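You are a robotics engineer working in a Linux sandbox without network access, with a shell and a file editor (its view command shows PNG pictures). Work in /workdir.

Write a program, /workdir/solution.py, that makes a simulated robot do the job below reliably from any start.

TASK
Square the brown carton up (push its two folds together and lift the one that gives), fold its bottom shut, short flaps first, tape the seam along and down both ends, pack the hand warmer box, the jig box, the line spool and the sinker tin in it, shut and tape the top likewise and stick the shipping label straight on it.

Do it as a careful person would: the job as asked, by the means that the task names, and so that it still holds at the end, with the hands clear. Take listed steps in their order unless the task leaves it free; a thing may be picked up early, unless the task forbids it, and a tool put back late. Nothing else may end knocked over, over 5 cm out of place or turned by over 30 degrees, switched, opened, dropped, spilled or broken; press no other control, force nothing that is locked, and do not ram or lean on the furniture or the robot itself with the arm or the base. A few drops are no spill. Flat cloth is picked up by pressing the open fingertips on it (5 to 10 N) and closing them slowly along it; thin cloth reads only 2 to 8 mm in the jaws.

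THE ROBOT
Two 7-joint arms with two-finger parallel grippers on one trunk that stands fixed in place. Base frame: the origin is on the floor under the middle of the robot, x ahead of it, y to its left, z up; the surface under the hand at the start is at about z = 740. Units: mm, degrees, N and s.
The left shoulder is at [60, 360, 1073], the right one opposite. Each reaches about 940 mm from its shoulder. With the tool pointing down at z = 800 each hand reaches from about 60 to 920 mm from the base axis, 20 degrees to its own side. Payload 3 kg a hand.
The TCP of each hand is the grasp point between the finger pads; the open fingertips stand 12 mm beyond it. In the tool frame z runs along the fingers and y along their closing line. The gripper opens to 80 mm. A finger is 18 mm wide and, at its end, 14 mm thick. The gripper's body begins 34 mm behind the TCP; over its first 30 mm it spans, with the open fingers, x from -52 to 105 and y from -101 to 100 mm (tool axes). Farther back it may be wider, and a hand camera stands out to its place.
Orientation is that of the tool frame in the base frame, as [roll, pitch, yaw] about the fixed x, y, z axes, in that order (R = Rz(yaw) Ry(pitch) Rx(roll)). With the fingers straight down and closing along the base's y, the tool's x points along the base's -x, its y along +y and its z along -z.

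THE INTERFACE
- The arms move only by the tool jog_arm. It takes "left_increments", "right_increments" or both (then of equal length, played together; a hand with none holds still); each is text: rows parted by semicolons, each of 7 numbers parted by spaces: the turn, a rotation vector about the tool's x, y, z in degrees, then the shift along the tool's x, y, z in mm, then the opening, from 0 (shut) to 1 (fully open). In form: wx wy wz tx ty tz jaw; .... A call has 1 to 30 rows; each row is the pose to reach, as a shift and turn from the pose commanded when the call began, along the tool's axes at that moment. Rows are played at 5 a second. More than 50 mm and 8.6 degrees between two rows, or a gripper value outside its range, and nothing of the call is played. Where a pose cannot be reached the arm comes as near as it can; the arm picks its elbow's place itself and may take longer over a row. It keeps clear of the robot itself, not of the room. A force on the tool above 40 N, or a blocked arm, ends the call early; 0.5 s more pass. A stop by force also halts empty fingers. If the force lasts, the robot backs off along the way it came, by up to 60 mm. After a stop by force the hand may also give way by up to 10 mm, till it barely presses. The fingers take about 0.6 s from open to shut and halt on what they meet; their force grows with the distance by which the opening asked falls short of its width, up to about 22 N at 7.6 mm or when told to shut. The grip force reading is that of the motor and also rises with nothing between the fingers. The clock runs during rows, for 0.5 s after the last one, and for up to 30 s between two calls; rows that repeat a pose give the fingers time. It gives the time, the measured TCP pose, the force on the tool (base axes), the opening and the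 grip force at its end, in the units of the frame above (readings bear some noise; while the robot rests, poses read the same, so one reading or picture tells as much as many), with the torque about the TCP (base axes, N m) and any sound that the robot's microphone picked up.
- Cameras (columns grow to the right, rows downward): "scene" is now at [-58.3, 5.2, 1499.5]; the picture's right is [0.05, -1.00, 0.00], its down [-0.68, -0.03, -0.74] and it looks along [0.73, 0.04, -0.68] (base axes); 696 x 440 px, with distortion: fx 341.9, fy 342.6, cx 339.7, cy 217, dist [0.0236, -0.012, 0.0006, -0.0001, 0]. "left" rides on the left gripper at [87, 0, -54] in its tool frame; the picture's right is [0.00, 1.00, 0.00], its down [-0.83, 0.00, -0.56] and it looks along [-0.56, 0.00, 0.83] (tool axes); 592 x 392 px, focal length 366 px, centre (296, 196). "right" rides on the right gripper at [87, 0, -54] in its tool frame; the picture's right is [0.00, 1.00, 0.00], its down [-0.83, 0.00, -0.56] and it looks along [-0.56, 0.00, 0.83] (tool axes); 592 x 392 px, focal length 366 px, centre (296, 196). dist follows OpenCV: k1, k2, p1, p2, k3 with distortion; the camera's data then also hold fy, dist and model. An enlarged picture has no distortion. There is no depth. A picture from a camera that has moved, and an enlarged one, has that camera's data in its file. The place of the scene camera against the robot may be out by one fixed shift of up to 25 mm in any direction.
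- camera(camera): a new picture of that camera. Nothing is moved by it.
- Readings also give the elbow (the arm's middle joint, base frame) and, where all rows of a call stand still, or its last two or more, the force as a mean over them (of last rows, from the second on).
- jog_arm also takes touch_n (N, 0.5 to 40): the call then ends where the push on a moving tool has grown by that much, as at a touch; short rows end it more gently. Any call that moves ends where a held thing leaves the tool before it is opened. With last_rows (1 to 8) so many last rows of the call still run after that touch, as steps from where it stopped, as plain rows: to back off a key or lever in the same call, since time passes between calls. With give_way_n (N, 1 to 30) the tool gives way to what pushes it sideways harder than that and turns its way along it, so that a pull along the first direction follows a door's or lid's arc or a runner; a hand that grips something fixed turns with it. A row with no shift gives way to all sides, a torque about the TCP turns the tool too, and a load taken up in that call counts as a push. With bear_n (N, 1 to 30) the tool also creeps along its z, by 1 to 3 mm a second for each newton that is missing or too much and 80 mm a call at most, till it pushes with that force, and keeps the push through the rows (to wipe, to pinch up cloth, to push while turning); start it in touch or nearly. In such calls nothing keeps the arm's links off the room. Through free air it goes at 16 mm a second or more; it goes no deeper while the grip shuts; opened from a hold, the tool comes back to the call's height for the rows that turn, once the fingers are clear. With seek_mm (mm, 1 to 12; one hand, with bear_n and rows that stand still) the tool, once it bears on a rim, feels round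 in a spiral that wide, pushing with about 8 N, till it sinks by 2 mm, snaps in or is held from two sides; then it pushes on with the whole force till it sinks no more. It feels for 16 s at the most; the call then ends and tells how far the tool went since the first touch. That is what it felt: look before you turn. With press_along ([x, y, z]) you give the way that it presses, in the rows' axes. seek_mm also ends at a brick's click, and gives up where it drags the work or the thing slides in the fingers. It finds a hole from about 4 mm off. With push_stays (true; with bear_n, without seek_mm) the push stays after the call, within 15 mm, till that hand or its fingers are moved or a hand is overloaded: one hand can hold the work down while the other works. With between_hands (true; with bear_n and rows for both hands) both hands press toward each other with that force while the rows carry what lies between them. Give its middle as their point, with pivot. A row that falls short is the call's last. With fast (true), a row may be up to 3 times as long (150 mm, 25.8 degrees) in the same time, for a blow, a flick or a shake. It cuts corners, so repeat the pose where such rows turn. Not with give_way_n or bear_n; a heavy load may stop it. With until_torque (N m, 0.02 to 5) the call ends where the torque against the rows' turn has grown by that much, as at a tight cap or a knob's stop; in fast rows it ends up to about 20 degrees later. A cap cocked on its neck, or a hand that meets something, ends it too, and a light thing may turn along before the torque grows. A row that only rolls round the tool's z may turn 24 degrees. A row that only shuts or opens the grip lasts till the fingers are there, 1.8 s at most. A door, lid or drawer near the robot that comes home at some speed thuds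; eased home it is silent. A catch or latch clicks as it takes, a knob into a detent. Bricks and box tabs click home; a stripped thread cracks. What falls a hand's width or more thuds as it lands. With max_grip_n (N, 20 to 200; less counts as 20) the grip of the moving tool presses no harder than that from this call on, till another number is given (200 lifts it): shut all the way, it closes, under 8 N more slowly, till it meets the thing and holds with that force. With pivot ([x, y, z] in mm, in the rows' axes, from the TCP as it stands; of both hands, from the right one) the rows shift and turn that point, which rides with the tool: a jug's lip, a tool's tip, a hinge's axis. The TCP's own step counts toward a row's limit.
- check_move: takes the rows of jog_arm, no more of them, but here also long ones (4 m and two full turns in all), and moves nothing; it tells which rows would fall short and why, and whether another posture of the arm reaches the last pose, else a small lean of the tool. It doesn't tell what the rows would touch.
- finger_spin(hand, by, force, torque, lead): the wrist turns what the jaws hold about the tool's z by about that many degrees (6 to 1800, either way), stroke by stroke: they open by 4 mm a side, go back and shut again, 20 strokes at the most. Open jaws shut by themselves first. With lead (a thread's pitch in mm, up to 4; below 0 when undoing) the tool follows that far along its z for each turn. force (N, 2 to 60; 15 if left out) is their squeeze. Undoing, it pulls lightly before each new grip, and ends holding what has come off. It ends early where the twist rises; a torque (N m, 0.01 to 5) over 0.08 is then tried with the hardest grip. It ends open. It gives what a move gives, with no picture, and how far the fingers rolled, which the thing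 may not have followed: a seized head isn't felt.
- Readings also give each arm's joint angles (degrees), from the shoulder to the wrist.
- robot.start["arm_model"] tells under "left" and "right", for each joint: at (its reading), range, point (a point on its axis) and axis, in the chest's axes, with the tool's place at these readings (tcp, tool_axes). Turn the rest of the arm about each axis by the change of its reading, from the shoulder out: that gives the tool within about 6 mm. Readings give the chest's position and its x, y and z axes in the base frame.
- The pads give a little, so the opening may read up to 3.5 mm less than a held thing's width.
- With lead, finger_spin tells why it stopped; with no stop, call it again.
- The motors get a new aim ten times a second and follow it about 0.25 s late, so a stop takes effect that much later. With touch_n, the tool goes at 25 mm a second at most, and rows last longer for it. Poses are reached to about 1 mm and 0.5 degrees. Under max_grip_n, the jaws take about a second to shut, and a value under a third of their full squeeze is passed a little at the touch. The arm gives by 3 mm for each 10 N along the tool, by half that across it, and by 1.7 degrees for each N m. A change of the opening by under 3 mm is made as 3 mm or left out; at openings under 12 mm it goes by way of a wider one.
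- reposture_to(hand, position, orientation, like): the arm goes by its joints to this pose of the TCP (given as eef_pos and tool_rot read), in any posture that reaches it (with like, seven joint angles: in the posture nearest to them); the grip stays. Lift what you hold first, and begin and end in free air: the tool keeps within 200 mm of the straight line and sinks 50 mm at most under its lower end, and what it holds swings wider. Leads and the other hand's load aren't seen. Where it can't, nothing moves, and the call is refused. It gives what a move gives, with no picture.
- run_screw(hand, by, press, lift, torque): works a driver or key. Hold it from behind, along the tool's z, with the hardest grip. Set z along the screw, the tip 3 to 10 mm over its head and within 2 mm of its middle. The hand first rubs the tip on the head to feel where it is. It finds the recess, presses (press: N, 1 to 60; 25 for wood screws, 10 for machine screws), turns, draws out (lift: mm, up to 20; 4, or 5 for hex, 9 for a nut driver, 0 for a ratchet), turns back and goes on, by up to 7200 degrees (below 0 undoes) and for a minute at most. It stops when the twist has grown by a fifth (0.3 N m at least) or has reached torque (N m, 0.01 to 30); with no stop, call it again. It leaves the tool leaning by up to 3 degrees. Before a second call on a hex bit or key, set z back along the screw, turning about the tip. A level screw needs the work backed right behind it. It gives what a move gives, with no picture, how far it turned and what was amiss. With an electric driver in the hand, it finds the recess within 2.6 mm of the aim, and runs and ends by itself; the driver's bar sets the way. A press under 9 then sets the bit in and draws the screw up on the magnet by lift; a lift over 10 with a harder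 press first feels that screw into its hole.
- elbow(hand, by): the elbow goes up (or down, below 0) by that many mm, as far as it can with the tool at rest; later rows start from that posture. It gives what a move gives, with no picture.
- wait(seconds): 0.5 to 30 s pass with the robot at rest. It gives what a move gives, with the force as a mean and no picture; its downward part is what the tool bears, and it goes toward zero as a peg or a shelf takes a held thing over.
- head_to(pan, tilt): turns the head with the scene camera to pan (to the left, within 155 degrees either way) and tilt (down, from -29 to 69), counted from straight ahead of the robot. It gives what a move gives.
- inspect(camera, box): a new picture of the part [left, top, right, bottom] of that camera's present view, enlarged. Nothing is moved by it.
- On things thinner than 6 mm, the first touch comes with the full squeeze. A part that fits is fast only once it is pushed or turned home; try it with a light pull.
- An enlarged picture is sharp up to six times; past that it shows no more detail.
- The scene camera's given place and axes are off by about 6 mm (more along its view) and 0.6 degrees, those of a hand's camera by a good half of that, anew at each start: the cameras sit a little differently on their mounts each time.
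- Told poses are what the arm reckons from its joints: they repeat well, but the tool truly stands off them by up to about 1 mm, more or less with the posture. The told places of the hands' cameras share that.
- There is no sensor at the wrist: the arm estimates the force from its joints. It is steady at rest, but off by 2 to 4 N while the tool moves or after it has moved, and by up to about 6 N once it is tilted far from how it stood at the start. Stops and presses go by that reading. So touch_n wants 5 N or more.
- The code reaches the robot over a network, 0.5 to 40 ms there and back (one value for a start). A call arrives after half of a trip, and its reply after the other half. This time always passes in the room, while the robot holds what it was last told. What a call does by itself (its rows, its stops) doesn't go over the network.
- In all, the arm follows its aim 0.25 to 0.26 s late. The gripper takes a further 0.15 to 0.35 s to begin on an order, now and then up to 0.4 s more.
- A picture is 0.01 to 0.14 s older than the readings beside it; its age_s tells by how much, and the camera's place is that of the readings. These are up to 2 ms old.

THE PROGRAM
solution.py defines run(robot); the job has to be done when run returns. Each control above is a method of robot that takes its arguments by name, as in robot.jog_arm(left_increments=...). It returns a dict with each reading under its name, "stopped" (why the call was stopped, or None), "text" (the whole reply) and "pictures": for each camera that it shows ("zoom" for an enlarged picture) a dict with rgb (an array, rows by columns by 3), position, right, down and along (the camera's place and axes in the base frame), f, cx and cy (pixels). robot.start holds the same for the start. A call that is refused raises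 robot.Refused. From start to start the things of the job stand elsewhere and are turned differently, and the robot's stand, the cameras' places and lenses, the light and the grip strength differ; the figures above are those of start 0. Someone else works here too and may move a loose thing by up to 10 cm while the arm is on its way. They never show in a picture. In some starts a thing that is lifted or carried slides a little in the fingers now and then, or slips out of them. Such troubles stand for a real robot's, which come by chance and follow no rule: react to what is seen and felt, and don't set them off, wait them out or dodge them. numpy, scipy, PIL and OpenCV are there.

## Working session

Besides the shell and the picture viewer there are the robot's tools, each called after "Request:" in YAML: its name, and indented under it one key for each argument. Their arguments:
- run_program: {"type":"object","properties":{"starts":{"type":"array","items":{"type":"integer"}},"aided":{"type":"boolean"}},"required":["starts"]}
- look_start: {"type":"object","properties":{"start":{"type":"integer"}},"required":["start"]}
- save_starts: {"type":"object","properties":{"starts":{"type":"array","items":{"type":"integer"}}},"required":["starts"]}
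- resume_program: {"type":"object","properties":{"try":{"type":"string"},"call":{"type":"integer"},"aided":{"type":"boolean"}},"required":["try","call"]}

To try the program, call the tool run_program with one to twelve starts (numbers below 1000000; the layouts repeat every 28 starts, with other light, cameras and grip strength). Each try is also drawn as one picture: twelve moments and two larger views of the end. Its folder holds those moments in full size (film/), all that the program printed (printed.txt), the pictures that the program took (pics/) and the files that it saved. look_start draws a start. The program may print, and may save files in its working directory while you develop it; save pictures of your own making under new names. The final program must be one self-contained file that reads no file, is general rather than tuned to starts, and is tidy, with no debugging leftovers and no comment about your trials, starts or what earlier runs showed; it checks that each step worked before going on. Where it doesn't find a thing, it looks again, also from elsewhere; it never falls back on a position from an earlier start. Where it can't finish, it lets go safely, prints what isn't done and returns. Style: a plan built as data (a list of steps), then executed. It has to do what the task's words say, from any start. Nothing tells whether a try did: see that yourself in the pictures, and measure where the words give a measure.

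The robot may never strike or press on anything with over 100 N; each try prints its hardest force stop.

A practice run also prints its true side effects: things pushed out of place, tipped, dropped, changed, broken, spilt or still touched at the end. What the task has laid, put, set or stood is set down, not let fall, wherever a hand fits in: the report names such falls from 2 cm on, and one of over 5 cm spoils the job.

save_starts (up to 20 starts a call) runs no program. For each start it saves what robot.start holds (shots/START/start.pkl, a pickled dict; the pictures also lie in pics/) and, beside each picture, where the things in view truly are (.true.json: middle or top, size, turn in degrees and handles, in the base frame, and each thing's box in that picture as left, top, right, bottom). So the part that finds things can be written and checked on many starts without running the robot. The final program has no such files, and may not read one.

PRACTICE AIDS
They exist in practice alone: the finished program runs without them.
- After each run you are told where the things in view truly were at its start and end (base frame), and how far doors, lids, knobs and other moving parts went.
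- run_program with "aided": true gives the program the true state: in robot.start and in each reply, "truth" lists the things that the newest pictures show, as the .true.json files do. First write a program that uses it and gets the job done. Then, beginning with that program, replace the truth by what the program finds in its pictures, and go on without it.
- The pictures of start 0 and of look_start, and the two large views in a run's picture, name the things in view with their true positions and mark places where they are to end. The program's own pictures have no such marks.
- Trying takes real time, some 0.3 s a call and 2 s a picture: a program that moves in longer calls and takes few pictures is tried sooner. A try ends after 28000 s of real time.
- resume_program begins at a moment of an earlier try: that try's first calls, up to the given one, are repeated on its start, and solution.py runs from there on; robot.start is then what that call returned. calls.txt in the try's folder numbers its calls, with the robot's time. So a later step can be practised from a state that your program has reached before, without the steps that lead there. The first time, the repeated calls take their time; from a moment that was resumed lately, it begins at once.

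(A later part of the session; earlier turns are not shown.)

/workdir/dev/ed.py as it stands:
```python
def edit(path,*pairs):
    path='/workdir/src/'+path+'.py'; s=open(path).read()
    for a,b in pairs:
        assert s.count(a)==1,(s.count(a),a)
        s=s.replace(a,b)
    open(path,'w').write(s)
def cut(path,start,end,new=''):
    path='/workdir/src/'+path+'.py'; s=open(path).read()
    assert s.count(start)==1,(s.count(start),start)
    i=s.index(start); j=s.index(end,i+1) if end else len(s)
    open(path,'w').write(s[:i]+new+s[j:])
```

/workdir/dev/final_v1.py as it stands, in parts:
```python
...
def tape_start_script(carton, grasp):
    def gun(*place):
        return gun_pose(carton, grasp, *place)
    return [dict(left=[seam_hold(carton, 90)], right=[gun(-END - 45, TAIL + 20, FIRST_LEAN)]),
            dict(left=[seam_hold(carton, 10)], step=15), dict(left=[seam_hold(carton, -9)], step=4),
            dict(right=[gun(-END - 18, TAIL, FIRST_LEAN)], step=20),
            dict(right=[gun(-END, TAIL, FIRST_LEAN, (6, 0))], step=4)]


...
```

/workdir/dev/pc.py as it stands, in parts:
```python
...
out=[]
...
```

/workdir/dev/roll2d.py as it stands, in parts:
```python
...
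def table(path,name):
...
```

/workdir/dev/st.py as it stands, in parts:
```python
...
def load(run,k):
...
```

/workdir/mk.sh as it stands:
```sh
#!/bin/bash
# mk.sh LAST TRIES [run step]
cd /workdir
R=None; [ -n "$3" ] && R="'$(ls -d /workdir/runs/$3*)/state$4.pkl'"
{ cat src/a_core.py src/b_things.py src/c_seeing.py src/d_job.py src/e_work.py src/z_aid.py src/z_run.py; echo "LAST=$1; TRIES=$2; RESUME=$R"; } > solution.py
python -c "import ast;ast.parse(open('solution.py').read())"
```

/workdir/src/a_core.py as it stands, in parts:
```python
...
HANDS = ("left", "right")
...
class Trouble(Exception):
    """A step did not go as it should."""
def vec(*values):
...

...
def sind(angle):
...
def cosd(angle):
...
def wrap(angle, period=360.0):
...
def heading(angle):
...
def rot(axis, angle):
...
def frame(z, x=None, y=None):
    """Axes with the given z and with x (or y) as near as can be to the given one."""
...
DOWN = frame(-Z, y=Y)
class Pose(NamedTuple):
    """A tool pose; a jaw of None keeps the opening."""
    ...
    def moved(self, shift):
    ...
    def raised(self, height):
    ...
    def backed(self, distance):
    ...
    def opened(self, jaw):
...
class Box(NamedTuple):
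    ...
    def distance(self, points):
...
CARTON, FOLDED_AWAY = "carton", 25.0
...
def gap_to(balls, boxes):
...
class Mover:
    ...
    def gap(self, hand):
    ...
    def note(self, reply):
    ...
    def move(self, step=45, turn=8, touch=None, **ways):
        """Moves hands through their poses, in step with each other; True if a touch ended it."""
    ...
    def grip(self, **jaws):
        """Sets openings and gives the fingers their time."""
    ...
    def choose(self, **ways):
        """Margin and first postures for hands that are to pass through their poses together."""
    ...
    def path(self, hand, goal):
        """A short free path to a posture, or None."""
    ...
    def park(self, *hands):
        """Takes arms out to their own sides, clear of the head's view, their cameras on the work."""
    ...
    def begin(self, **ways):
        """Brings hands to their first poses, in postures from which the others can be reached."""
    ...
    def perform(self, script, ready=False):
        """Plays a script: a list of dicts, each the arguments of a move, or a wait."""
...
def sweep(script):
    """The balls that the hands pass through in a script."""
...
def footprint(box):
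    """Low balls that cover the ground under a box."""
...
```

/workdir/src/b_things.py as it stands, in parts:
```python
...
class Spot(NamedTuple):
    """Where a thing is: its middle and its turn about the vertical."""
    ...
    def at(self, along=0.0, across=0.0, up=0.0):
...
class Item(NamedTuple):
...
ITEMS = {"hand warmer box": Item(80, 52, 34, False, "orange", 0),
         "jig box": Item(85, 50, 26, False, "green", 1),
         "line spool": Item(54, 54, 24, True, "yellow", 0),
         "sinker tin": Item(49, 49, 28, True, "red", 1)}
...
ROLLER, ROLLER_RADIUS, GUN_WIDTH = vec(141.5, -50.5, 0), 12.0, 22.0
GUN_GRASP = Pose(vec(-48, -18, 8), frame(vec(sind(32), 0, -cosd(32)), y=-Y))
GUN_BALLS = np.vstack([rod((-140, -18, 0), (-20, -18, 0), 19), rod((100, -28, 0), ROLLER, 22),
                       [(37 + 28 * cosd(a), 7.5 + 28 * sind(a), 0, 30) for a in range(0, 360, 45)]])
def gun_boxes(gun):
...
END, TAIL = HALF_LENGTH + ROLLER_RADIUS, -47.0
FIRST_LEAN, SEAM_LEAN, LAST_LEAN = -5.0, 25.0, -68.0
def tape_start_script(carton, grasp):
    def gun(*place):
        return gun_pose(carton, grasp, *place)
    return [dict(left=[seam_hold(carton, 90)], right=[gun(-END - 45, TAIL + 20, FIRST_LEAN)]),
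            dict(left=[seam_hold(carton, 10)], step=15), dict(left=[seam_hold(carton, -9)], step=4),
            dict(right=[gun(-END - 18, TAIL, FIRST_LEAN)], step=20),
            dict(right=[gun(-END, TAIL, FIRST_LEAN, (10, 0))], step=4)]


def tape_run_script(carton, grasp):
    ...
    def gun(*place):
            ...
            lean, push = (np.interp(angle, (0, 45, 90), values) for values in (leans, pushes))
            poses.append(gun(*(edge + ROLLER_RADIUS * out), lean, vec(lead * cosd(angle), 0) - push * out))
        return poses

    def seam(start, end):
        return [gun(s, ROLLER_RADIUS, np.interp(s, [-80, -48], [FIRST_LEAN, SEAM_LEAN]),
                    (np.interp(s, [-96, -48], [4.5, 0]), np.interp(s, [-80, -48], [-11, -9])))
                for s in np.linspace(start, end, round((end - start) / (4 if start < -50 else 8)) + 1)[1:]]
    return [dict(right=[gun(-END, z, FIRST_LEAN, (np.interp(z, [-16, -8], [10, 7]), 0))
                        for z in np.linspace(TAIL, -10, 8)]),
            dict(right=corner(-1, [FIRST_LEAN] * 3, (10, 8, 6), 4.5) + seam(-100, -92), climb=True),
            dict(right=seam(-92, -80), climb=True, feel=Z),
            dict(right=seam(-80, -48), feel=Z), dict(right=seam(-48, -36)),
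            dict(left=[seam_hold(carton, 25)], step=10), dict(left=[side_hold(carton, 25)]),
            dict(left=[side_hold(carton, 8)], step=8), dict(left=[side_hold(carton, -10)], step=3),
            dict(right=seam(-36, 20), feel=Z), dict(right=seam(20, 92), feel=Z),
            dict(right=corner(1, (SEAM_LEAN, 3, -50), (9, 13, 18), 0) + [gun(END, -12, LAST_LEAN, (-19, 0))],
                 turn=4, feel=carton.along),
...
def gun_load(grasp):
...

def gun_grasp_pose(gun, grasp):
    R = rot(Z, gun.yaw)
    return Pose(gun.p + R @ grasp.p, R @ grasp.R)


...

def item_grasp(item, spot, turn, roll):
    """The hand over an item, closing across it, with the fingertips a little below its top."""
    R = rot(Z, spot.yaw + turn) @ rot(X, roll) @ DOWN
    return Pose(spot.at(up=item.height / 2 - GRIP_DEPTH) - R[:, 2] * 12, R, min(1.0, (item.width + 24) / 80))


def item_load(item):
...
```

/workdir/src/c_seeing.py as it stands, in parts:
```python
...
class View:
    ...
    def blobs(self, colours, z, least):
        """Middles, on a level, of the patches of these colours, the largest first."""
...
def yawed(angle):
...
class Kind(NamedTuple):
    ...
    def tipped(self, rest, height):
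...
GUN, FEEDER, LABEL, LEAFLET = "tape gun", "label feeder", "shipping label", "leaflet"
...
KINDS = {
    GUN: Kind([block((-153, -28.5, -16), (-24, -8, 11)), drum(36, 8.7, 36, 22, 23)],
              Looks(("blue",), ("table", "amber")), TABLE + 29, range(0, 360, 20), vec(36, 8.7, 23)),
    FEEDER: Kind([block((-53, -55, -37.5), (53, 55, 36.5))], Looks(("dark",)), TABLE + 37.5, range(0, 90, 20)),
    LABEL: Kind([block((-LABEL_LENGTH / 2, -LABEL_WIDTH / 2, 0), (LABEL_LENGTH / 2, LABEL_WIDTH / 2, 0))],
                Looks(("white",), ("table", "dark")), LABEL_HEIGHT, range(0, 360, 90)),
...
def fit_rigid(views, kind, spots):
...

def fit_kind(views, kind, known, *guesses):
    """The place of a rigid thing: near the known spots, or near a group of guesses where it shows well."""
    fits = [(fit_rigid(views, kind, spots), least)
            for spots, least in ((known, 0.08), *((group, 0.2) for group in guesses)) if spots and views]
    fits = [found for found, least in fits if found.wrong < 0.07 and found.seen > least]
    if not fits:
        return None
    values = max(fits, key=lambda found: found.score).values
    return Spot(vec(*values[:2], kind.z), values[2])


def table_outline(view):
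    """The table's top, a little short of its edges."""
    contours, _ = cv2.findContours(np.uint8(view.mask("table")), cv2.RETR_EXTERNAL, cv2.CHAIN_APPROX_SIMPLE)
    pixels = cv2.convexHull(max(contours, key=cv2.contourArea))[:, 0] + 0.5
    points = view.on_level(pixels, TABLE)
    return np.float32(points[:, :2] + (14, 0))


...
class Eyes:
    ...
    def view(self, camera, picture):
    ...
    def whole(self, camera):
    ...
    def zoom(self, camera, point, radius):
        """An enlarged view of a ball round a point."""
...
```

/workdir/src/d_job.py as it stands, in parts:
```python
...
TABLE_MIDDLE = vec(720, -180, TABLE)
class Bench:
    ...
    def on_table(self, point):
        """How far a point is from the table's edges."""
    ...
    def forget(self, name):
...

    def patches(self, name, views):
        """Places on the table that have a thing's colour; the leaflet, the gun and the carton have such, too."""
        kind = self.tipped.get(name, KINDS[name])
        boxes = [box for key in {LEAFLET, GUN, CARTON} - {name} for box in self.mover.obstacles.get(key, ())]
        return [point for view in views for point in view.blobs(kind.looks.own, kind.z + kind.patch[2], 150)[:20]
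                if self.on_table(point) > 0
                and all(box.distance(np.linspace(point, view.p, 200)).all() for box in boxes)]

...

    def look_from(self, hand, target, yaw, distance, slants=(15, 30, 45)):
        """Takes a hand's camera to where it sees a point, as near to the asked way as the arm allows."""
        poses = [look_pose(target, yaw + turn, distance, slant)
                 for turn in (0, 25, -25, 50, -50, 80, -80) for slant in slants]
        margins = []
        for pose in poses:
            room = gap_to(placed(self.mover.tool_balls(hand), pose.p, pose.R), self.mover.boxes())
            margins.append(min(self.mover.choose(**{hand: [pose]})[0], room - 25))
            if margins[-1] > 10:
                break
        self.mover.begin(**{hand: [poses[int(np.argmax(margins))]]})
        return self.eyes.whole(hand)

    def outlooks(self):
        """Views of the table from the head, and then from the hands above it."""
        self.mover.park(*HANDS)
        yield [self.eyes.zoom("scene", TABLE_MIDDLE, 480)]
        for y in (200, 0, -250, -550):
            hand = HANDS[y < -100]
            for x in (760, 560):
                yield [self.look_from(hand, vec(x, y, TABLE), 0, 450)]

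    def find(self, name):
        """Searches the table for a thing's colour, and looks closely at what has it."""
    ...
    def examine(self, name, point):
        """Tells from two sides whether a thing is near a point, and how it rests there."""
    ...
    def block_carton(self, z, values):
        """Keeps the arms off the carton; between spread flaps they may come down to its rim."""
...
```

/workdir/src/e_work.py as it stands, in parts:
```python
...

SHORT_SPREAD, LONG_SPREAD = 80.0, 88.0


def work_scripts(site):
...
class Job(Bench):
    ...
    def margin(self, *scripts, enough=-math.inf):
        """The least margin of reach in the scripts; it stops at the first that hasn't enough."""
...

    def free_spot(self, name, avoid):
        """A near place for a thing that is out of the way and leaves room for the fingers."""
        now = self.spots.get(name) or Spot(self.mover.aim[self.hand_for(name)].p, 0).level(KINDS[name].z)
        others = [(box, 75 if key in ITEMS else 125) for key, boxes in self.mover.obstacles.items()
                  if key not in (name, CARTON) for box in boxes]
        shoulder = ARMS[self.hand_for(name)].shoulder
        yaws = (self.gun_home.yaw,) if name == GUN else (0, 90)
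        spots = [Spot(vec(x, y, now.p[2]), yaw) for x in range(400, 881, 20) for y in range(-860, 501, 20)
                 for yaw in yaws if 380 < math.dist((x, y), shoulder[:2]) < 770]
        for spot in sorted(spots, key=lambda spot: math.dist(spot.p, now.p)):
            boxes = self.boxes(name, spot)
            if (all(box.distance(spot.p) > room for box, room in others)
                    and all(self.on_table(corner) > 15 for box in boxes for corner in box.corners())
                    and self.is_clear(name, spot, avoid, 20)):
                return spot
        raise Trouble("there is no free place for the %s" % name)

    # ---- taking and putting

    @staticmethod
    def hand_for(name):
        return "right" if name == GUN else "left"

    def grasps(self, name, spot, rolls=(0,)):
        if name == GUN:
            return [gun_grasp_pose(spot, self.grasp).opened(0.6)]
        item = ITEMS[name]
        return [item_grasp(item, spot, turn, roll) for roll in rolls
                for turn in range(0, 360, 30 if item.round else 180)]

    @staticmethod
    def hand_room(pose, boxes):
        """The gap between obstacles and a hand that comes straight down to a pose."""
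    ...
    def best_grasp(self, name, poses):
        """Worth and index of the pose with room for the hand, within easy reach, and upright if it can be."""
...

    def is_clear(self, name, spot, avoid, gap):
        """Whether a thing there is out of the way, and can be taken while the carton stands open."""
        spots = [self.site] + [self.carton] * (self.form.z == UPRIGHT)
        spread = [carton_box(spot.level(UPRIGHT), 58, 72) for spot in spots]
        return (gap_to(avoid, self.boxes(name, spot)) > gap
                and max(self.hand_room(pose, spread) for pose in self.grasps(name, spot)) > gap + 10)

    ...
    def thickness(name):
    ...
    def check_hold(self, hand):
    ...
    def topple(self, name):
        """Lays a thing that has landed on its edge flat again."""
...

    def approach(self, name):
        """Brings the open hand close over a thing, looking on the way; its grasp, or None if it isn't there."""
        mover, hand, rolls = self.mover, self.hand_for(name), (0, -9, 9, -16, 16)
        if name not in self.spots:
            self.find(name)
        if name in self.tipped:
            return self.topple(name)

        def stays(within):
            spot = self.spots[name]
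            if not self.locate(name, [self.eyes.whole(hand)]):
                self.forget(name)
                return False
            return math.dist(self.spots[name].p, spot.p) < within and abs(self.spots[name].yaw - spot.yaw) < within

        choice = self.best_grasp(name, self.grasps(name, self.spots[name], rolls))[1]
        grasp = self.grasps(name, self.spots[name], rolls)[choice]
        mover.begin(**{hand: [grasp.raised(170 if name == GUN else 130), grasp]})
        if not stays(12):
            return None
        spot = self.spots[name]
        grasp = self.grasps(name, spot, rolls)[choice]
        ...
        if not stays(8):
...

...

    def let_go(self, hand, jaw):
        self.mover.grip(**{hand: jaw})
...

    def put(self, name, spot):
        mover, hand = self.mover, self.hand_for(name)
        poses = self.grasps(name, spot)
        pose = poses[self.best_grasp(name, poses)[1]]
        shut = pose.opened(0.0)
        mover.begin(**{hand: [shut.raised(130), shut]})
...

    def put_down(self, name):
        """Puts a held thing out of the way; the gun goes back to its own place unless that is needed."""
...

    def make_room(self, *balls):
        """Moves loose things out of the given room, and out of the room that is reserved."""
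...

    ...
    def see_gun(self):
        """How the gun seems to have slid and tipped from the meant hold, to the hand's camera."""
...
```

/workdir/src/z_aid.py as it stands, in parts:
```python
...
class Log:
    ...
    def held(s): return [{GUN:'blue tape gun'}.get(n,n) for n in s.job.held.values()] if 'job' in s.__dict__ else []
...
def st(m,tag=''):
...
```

```bash
cd /workdir && python - <<'E'
import sys; sys.path.insert(0,'dev')
from ed import *
cut('c_seeing','def fit_kind(views, kind, known, *guesses):','def table_outline','''def fit_kind(views, kind, spots, least=0.08):
    """The place of a rigid thing, searched from the given ones; None if too little of it shows there."""
    found = spots and views and fit_rigid(views, kind, spots)
    if not found or found.wrong > 0.07 or found.seen < least:
        return None
    return Spot(vec(*found.values[:2], kind.z), found.values[2])


''')
cut('d_job','    def patches(self, name, views):','    def look_from','''    def in_sight(self, name, point, view):
        """Whether a point is on the table, and not behind one of the things that have many colours."""
        ray = np.linspace(point, view.p, 200)
        return self.on_table(point) > 0 and all(
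            box.distance(ray).all() for key in {LEAFLET, GUN, CARTON} - {name}
            for box in self.mover.obstacles.get(key, ()))

    def patches(self, name, views):
        """Places that have a thing's colour, the largest of each view first."""
        kind = self.tipped.get(name, KINDS[name])
        return [point for view in views for point in view.blobs(kind.looks.own, kind.z + kind.patch[2], 150)[:20]
                if self.in_sight(name, point, view)]

    def candidates(self, name, views):
        """Places where a thing shows: where it was, or else near a patch of its colour."""
        kind = self.tipped.get(name, KINDS[name])
        if name in self.spots:
            yield fit_kind(views, kind, [self.spots[name]], 0.15)
        if name == LABEL:
            feeder = self.spots[FEEDER]
            yield fit_kind(views, kind, [Spot(feeder.p - heading(feeder.yaw + turn) * 31, feeder.yaw + turn)
                                         for turn in kind.turns], 0.2)
            return
        for point in self.patches(name, views)[:5]:
            spot = fit_kind(views, kind, [Spot(point - yawed(yaw) @ kind.patch, yaw) for yaw in kind.turns], 0.2)
            if spot and any(self.in_sight(name, spot.p, view) for view in views):
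                yield spot

    def locate(self, name, views):
        """Notes where a thing is; False if the views don't show it."""
        for spot in filter(None, self.candidates(name, views)):
            if name != LABEL or math.dist(spot.p[:2], self.spots[FEEDER].p[:2]) < 50:
                before, period = self.spots.get(name, spot).yaw, self.tipped.get(name, KINDS[name]).turns.stop
                self.note(name, spot._replace(yaw=before + wrap(spot.yaw - before, period)))
                return True
        return False

''')
edit('d_job',
('''        """Views of the table from the head, and then from the hands above it."""
        self.mover.park(*HANDS)
        yield [self.eyes.zoom("scene", TABLE_MIDDLE, 480)]
''','''        """Views of the table from the head, from the hands at its sides, and from the hands above it."""
        self.mover.park(*HANDS)
        yield [self.eyes.zoom("scene", TABLE_MIDDLE, 480)]
        yield [*map(self.eyes.whole, HANDS)]
'''))
edit('b_things',
('dict(right=[gun(-END, TAIL, FIRST_LEAN, (10, 0))], step=4)]','dict(right=[gun(-END, TAIL, FIRST_LEAN, (6, 0))], step=4)]'),
('''[10, 7]), 0))
                        for z in np.linspace(TAIL, -10, 8)]),''','''[11, 6]), 0))
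                        for z in (TAIL, TAIL, *np.linspace(TAIL, -10, 8))]),'''),
('''GUN_GRASP = Pose(vec(-48, -18, 8), frame(vec(sind(32), 0, -cosd(32)), y=-Y))
''','''GUN_GRASPS = [Pose(vec(-48, -18, 8), frame(vec(sind(lean), 0, -cosd(lean)), y=Y * side))
              for lean in (32, 5, -22) for side in (-1, 1)]
GUN_GRASP = GUN_GRASPS[0]
'''),
('''def gun_grasp_pose(gun, grasp):
    R = rot(Z, gun.yaw)
    return Pose(gun.p + R @ grasp.p, R @ grasp.R)
''','''def gun_grasp_pose(gun, grasp, roll):
    R = rot(Z, gun.yaw)
    return Pose(gun.p + R @ grasp.p, R @ rot(X, roll) @ grasp.R, 0.6)
'''),
('''def item_grasp(item''','''def draw_script(hand, top, shift, yaw, lean):
    """Presses on a thing's top with the shut fingers and draws it over the table."""
    R = rot(Z, yaw) @ rot(Y, lean) @ DOWN
    start = Pose(top - R @ vec(9 * np.sign(R[2, 0]) * -1, 0, 12), R, 0.0)
    end = start.moved(shift)
    return [{hand: [start.backed(120).raised(30)]}, {hand: [start.backed(60).raised(8), start.raised(8)], "touch": 12},
            {hand: [start.raised(-2.5)], "step": 3}, {hand: [end.raised(-2.5)], "step": 6},
            {hand: [end.raised(12)], "step": 6}, {hand: [end.backed(120).raised(30)]}]


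def item_grasp(item'''))
edit('b_things',('vec(9 * np.sign(R[2, 0]) * -1, 0, 12)','vec(-9 * np.sign(R[2, 0]), 0, 12)'))
edit('e_work',
('''        yaws = (self.gun_home.yaw,) if name == GUN else (0, 90)''','''        yaws = (10,) if name == GUN else (0, 90)'''),
('''    def grasps(self, name, spot, rolls=(0,)):
        if name == GUN:
            return [gun_grasp_pose(spot, self.grasp).opened(0.6)]
''','''    @staticmethod
    def grasps(name, spot, rolls=(0,), grasp=GUN_GRASP):
        if name == GUN:
            return [gun_grasp_pose(spot, grasp, roll) for roll in rolls]
'''),
('''    def is_clear(self, name, spot, avoid, gap):''','''    def leeway(self, name, *where):
        """The margin of room and of reach at the best of some grasps."""
        poses = self.grasps(name, *where)
        pose = poses[self.best_grasp(name, poses)[1]]
        return min(self.hand_room(pose, self.mover.boxes(ignore=(name,))) + 2,
                   self.mover.choose(**{self.hand_for(name): [pose.raised(130), pose]})[0] + 5)

    def is_clear(self, name, spot, avoid, gap):'''))
cut('e_work','    def approach(self, name):','    def let_go(','''    def draw_out(self, name):
        """Draws a thing that the fingers can't get round to where they can."""
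        def way_room(end):
            return min(gap_to(footprint(box._replace(centre=box.centre + (end.p - spot.p) * share)), boxes)
                       for box in self.boxes(name, spot) for share in (0.3, 0.65, 1))

        def worth(end):
            return (max(self.leeway(name, end, ROLLS, grasp) for grasp in GUN_GRASPS[:1 + 3 * (name == GUN)])
                    - math.dist(end.p, spot.p) / 40)

        hand, spot, boxes = self.hand_for(name), self.spots[name], self.mover.boxes(ignore=(name,))
        top = spot.at(up=ITEMS[name].height / 2) if name in ITEMS else spot.p + yawed(spot.yaw) @ KINDS[GUN].patch
        ends = [spot._replace(p=spot.p + heading(way) * length) for way in range(0, 360, 30) for length in (60, 120)]
        ends = [end for end in ends if self.on_table(end.p) > 70 and way_room(end) >= min(way_room(spot), 0)]
        shift = max(ends, key=worth, default=spot).p - spot.p
        scripts = [draw_script(hand, top, shift, yaw, lean) for lean in (10, 25, 40) for yaw in range(0, 360, 30)]
        scripts.sort(key=lambda script: -min(gap_to(sweep(script), boxes), 8))
        script = next((script for script in scripts if self.margin(script) > -4), None)
        if not ends or not script:
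            raise Trouble("the %s lies where the hand can't get at it" % name)
        self.mover.perform(script)
        if not self.examine(name, top + shift):
            self.forget(name)

    def approach(self, name, rolls):
        """Brings the open hand close over a thing, looking on the way; its grasp, or None if it isn't there."""
        def grasps():
            return self.grasps(name, self.spots[name], rolls, self.grasp)

        def stays(within):
            spot = self.spots[name]
            if not self.locate(name, [self.eyes.whole(hand)]):
                self.forget(name)
                return False
            return math.dist(self.spots[name].p, spot.p) < within and abs(self.spots[name].yaw - spot.yaw) < within

        mover, hand = self.mover, self.hand_for(name)
        choice = self.best_grasp(name, grasps())[1]
        grasp = grasps()[choice]
        mover.begin(**{hand: [grasp.raised(170 if name == GUN else 130), grasp]})
        if not stays(12):
            return None
        spot, grasp = self.spots[name], grasps()[choice]
        mover.move(**{hand: [grasp.raised(100), grasp.raised(40)]}, step=30)
        if not stays(8):
            mover.shift(hand, Z * 100)
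            return None
        self.note(name, spot)
        return grasp

    def pick_up(self, name, rolls):
        """Lifts a thing; False if it wasn't where it had been."""
        mover, hand = self.mover, self.hand_for(name)
        grasp = self.approach(name, rolls)
        if not grasp:
            return False
        if mover.move(**{hand: [grasp]}, touch=9):
            raise Trouble("a finger came down on something beside the %s" % name)
        mover.grip(**{hand: 0.0})
        if abs(mover.gap(hand) - self.thickness(name)) > 6:
            mover.grip(**{hand: grasp.jaw})
            raise Trouble("the fingers missed the %s" % name)
        self.held[hand] = name
        if name == GUN:
            self.gun_home = self.spots[GUN] if self.gun_at_home else self.gun_home
            self.gun_at_home, self.gun_seen = False, self.see_gun()
        self.forget(name)
        mover.load[hand] = gun_load(self.grasp) if name == GUN else item_load(ITEMS[name])
        mover.shift(hand, Z * 30, step=8)
        mover.shift(hand, Z * 100, step=25)
        self.check_hold(hand)
        return True

    def rearrange(self, name):
        """Gets a thing that can't be taken in the usual way to a better place; the gun by another grasp."""
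        def leeway(grasp):
            return min(self.leeway(GUN, self.spots[GUN], ROLLS, grasp), self.leeway(GUN, place, ROLLS, grasp))

        if name == GUN:
            place = self.resting_place(GUN)
            self.grasp = max(GUN_GRASPS, key=leeway)
        if name != GUN or leeway(self.grasp) < 0:
            self.draw_out(name)
        elif self.pick_up(GUN, ROLLS):
            self.put(GUN, place)

    def take(self, name):
        rolls = (0,) if name == GUN else ROLLS
        for _ in range(8):
            if name in self.held.values():
                return
            self.grasp = GUN_GRASP
            if name not in self.spots:
                self.find(name)
            if name in self.tipped:
                self.topple(name)
            elif self.leeway(name, self.spots[name], rolls) < 0:
                self.rearrange(name)
            else:
                self.pick_up(name, rolls)
        if name not in self.held.values():
            raise Trouble("the %s can't be taken" % name)

''')
cut('e_work','    def put_down(self, name):','    def make_room(','''    def resting_place(self, name):
        """A place out of the way for a thing; the gun's own, unless that is needed or hard to reach."""
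        avoid = np.vstack([self.reserved, footprint(self.extent)])
        if name == GUN and gap_to(avoid, gun_boxes(self.gun_home)) > 5 and self.leeway(GUN, self.gun_home) >= 0:
            return self.gun_home
        return self.free_spot(name, avoid)

    def put_down(self, name):
        self.put(name, self.resting_place(name))

''')
edit('e_work',
('''        poses = self.grasps(name, spot)
        pose = poses[self.best_grasp(name, poses)[1]]
        shut =''','''        poses = self.grasps(name, spot, ROLLS if name == GUN else (0,), self.grasp)
        pose = poses[self.best_grasp(name, poses)[1]]
        shut ='''),
('SHORT_SPREAD, LONG_SPREAD = 80.0, 88.0\n','SHORT_SPREAD, LONG_SPREAD = 80.0, 88.0\nROLLS = (0, -9, 9, -17, 17)\n'))
edit('e_work',
('poses = self.grasps(name, spot, ROLLS if name == GUN else (0,), self.grasp)','poses = self.grasps(name, spot, (0,), self.grasp)'),
('self.leeway(GUN, place, ROLLS, grasp))','self.leeway(GUN, place, (0,), grasp))'))
E
./mk.sh 99 4; python - <<'E'
exec(open('/workdir/dev/st.py').read())
DEV=False
job=load('067_start4',17); job.block_carton(job.form.z,(*job.carton.p[:2],job.carton.yaw,job.form.corner,*job.flaps))
job.gun_at_home=False
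rng=np.random.default_rng(1)
for x,y,a in [(885,-475,103)]+[(rng.uniform(650,900),rng.uniform(-620,-250),rng.uniform(-180,180)) for _ in range(16)]:
    t0=time.time(); s=Spot(vec(x,y,769),a); job.note(GUN,s); place=job.resting_place(GUN)
    print('%d,%d,%d'%(x,y,a),'std %.0f'%job.leeway(GUN,s),place is job.gun_home,['%.0f/%.0f'%(job.leeway(GUN,s,ROLLS,g),job.leeway(GUN,place,(0,),g)) for g in GUN_GRASPS],'%.0fs'%(time.time()-t0))
E
```

```text
885,-475,103 std -inf True ['-inf/36', '-inf/46', '-inf/18', '-inf/29', '3/-inf', '3/-inf'] 0s
777,-268,-128 std -inf True ['-inf/36', '-inf/46', '19/18', '17/29', '29/-inf', '21/-inf'] 0s
887,-504,-27 std 39 True ['39/36', '39/46', '19/18', '19/29', '-inf/-inf', '-inf/-inf'] 0s
856,-468,17 std 29 True ['29/36', '36/46', '24/18', '27/29', '-inf/-inf', '-inf/-inf'] 0s
656,-341,13 std 28 True ['28/36', '28/46', '44/18', '45/29', '41/-inf', '51/-inf'] 1s
732,-328,-70 std 31 True ['31/36', '7/46', '52/18', '22/29', '52/-inf', '52/-inf'] 1s
763,-570,-34 std 37 True ['37/36', '31/46', '52/18', '52/29', '25/-inf', '25/-inf'] 1s
700,-522,90 std 36 True ['36/36', '36/46', '49/18', '52/29', '34/-inf', '51/-inf'] 1s
720,-440,173 std -inf True ['-inf/36', '-inf/46', '40/18', '39/29', '39/-inf', '39/-inf'] 0s
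890,-351,14 std 32 True ['32/36', '33/46', '19/18', '19/29', '-inf/-inf', '-inf/-inf'] 0s
719,-560,169 std -inf True ['-inf/36', '-inf/46', '29/18', '28/29', '41/-inf', '41/-inf'] 0s
779,-577,44 std 42 True ['42/36', '46/46', '27/18', '35/29', '13/-inf', '14/-inf'] 0s
844,-393,150 std -inf True ['-inf/36', '-inf/46', '-inf/18', '-inf/29', '16/-inf', '15/-inf'] 0s
659,-424,-14 std 33 True ['33/36', '32/46', '46/18', '46/29', '50/-inf', '51/-inf'] 1s
665,-382,126 std 37 True ['37/36', '37/46', '52/18', '52/29', '34/-inf', '49/-inf'] 1s
798,-523,122 std -inf True ['-inf/36', '-inf/46', '15/18', '15/29', '26/-inf', '26/-inf'] 0s
777,-430,91 std 17 True ['17/36', '17/46', '30/18', '30/29', '32/-inf', '35/-inf'] 0s
```

```bash
cd /workdir && python - <<'E'
import sys; sys.path.insert(0,'dev')
from ed import *
edit('e_work',
('''    def free_spot(self, name, avoid):
        """A near place for a thing that is out of the way and leaves room for the fingers."""
''','''    def free_spot(self, name, avoid):
        """A near place for a thing that is out of the way, and where it can be put and taken again."""
'''),
('''        yaws = (10,) if name == GUN else (0, 90)''','''        yaws = (10, -60, 70) if name == GUN else (0, 90)'''),
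('''                    and self.is_clear(name, spot, avoid, 20)):''','''                    and self.is_clear(name, spot, avoid, 20) and self.suits(name, spot)):'''),
('''    def is_clear(self, name, spot, avoid, gap):''','''    def suits(self, name, spot):
        return all(self.leeway(name, spot, (0,), grasp) >= 0 for grasp in (GUN_GRASP, self.grasp))

    def is_clear(self, name, spot, avoid, gap):'''),
('gun_boxes(self.gun_home)) > 5 and self.leeway(GUN, self.gun_home) >= 0:','gun_boxes(self.gun_home)) > 5 and self.suits(GUN, self.gun_home):'))
cut('e_work','        def leeway(grasp):\n','    def take(self, name):','''        def leeway(grasp):
            return min(self.leeway(GUN, self.spots[GUN], ROLLS, grasp), 5)

        if name == GUN:
            self.grasp = max(GUN_GRASPS, key=leeway)
        if name != GUN or leeway(self.grasp) < 0:
            self.draw_out(name)
        elif self.pick_up(GUN, ROLLS):
            self.put_down(GUN)

''')
E
./mk.sh 99 4; python - <<'E'
exec(open('/workdir/dev/st.py').read())
DEV=False
job=load('067_start4',17); job.block_carton(job.form.z,(*job.carton.p[:2],job.carton.yaw,job.form.corner,*job.flaps))
job.gun_at_home=False
for x,y,a in [(885,-475,103),(844,-393,150),(720,-440,173)]:
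    t0=time.time(); s=Spot(vec(x,y,769),a); job.note(GUN,s); job.grasp=max(GUN_GRASPS,key=lambda g:min(5,job.leeway(GUN,s,ROLLS,g))); print(job.resting_place(GUN),time.time()-t0)
E
./mk.sh 99 4 067_start4 17; python -c "
import pickle;print(pickle.load(open('/workdir/runs/067_start4/state17.pkl','rb'))['n'])"
```

```text
Spot(p=array([ 820., -480.,  769.]), yaw=70) 0.18723464012145996
Spot(p=array([ 820., -400.,  769.]), yaw=10) 0.23081398010253906
Spot(p=array([ 808.65505301, -571.77557806,  769.        ]), yaw=np.float64(32.545098169673075)) 0.33068203926086426
550
```

Request:
resume_program:
  try: "067_start4"
  call: 550
  aided: true

```text
start 4: the program ran to its end; ended at 1011 s after 74 calls; force stops 3, the hardest at 64 N; side effects: parcel gun is still touched; hand warmer box was let fall 2 cm into its place; jig box was let fall 2 cm into its place; line spool was let fall 3 cm into its place; picture: runs/069_start4/film.png
truly, at the start (base frame, mm): hand warmer box middle [580.0, 122.0, 757.0], turned 11.0 degrees; brown carton inside top [655.0, -225.0, 818.0], turned -90.0 degrees; jig box middle [649.0, -49.0, 753.0], turned -124.0 degrees; line spool middle [784.0, 137.0, 752.0], turned 129.0 degrees; sinker tin middle [675.0, 191.0, 754.0], turned 10.0 degrees; shipping label middle [839.0, -30.0, 815.0], turned -77.0 degrees; brown carton back bottom flap middle [611.0, -375.0, 751.0], turned to 0.0 degrees (shut 90.0, open 0.0); brown carton front bottom flap middle [611.0, -225.0, 742.0], turned to 0.0 degrees (shut 90.0, open 0.0); brown carton left bottom flap middle [615.0, -200.0, 748.0], turned to 0.0 degrees (shut 90.0, open 0.0); brown carton back wall middle [700.0, -375.0, 751.0], turned to 178.0 degrees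 (shut 90.0, open 0.0); brown carton left wall middle [700.0, -200.0, 748.0], turned to 2.0 degrees (shut 90.0, open 0.0); brown carton back top flap middle [789.0, -375.0, 751.0], turned to 0.0 degrees (shut 90.0, open 0.0); brown carton front top flap middle [789.0, -225.0, 742.0], turned to 0.0 degrees (shut 90.0, open 0.0); brown carton left top flap middle [785.0, -200.0, 748.0], turned to 0.0 degrees (shut 90.0, open 0.0); label feeder middle [865.0, -24.0, 777.0], turned -77.0 degrees; blue tape gun middle [808.0, -571.0, 769.0], turned 33.0 degrees
truly, at the end (base frame, mm): brown carton middle [701.0, -18.0, 792.0], turned -61.0 degrees; hand warmer box middle [617.0, 5.0, 764.0], turned -134.0 degrees; jig box middle [652.0, -117.0, 760.0], turned -134.0 degrees; line spool middle [594.0, -70.0, 758.0], turned -175.0 degrees; sinker tin middle [680.0, -39.0, 759.0], turned -107.0 degrees; shipping label middle [839.0, -30.0, 815.0], turned -77.0 degrees; blue tape gun middle [730.0, -516.0, 770.0], turned 109.0 degrees; brown carton right top flap middle [665.0, -112.0, 841.0], turned to 87.5 degrees (shut 90.0, open 0.0); leaflet middle [1112.0, -328.0, 873.0], turned -89.0 degrees; brown carton back wall middle [567.0, -93.0, 792.0], turned to 90.5 degrees (shut 90.0, open 0.0); brown carton back top flap middle [594.0, -79.0, 866.0], turned to 53.0 degrees (shut 90.0, open 0.0); brown carton front top flap middle [675.0, -33.0, 866.0], turned to 52.5 degrees (shut 90.0, open 0.0); label feeder middle [865.0, -24.0, 777.0], turned -77.0 degrees
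truly, parts that move: brown carton back bottom flap turns from 90 (shut) to 0 (open) degrees: 0 at the start, -2.9 to 90.3 on the way, 90 at the end; brown carton front bottom flap turns from 90 (shut) to 0 (open) degrees: 0 at the start, 0 to 90.3 on the way, 90 at the end; brown carton left bottom flap turns from 90 (shut) to 0 (open) degrees: 0 at the start, 0 to 141.8 on the way, 89.7 at the end; brown carton back wall turns from 90 (shut) to 0 (open) degrees: 178 at the start, 45 to 178 on the way, 90.5 at the end; brown carton left wall turns from 90 (shut) to 0 (open) degrees: 2 at the start, 2 to 135.1 on the way, 89.5 at the end; brown carton back top flap turns from 90 (shut) to 0 (open) degrees: 0 at the start, -88.6 to 90 on the way, 53 at the end; brown carton front top flap turns from 90 (shut) to 0 (open) degrees: 0 at the start, -85.1 to 89.2 on the way, 52.5 at the end; brown carton left top flap turns from 90 (shut) to 0 (open) degrees: 0 at the start, -80 to 138.5 on the way, 87.5 at the end
  TROUBLE #570 tape the top stopped (right hand): the held thing left the tool; the commanded pose is now the measured one
rests -920/0.35/0.34 5816/0.41/0.06 594/0.33/0.23 10118/0.61/0.01   TROUBLE #592 tape the top stopped in row 5 (right hand): the force on the tool passed its limit at 64 N 
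  TROUBLE #608 tape the top stopped in row 6 (right hand): the force on the tool passed its limit at 61 N 
  TROUBLE #624 tape the top stopped in row 5 (right hand): the force on the tool passed its limit at 49 N
```

```bash
cd /workdir && grep -n "cam \|MOVED\|SEEN tape" runs/069_start4/log.txt | head -12 | cut -c1-90; python dev/pc.py 069_start4:585:0.5 069_start4:588:0.5 069_start4:556:0.5; grep -c . runs/069_start4/calls.txt; grep -h "gun" runs/069_start4/pics/*.true.json 2>/dev/null | head -3
```

```text
7:556 t0 cam {'camera': 'right'} |  | taken
8:# SEEN tape gun [ 0.4 -0.8  0. ] -0.4
10:558 t0 cam {'camera': 'right'} |  | taken
11:# SEEN tape gun [ 0.2 -0.9  0. ] -0.6
12:# SEEN tape gun [ 0.4 -0.8  0. ] -0.4
15:561 t0 cam {'camera': 'right'} |  | taken
27:# MOVED blue tape gun 760.0 -491.0 767.0 94.0
45:585 t0 cam {'camera': 'right'} |  | taken
49:589 t0 cam {'camera': 'right'} |  | taken
50:# SEEN tape gun [-0.1  0.3  2. ] -1.0
53:# MOVED blue tape gun 754.0 -495.0 769.0 94.0
56:# MOVED blue tape gun 745.0 -499.0 769.0 99.0
585 640_right.png; 589 644_right.png; 556 610_right.png; 624
```

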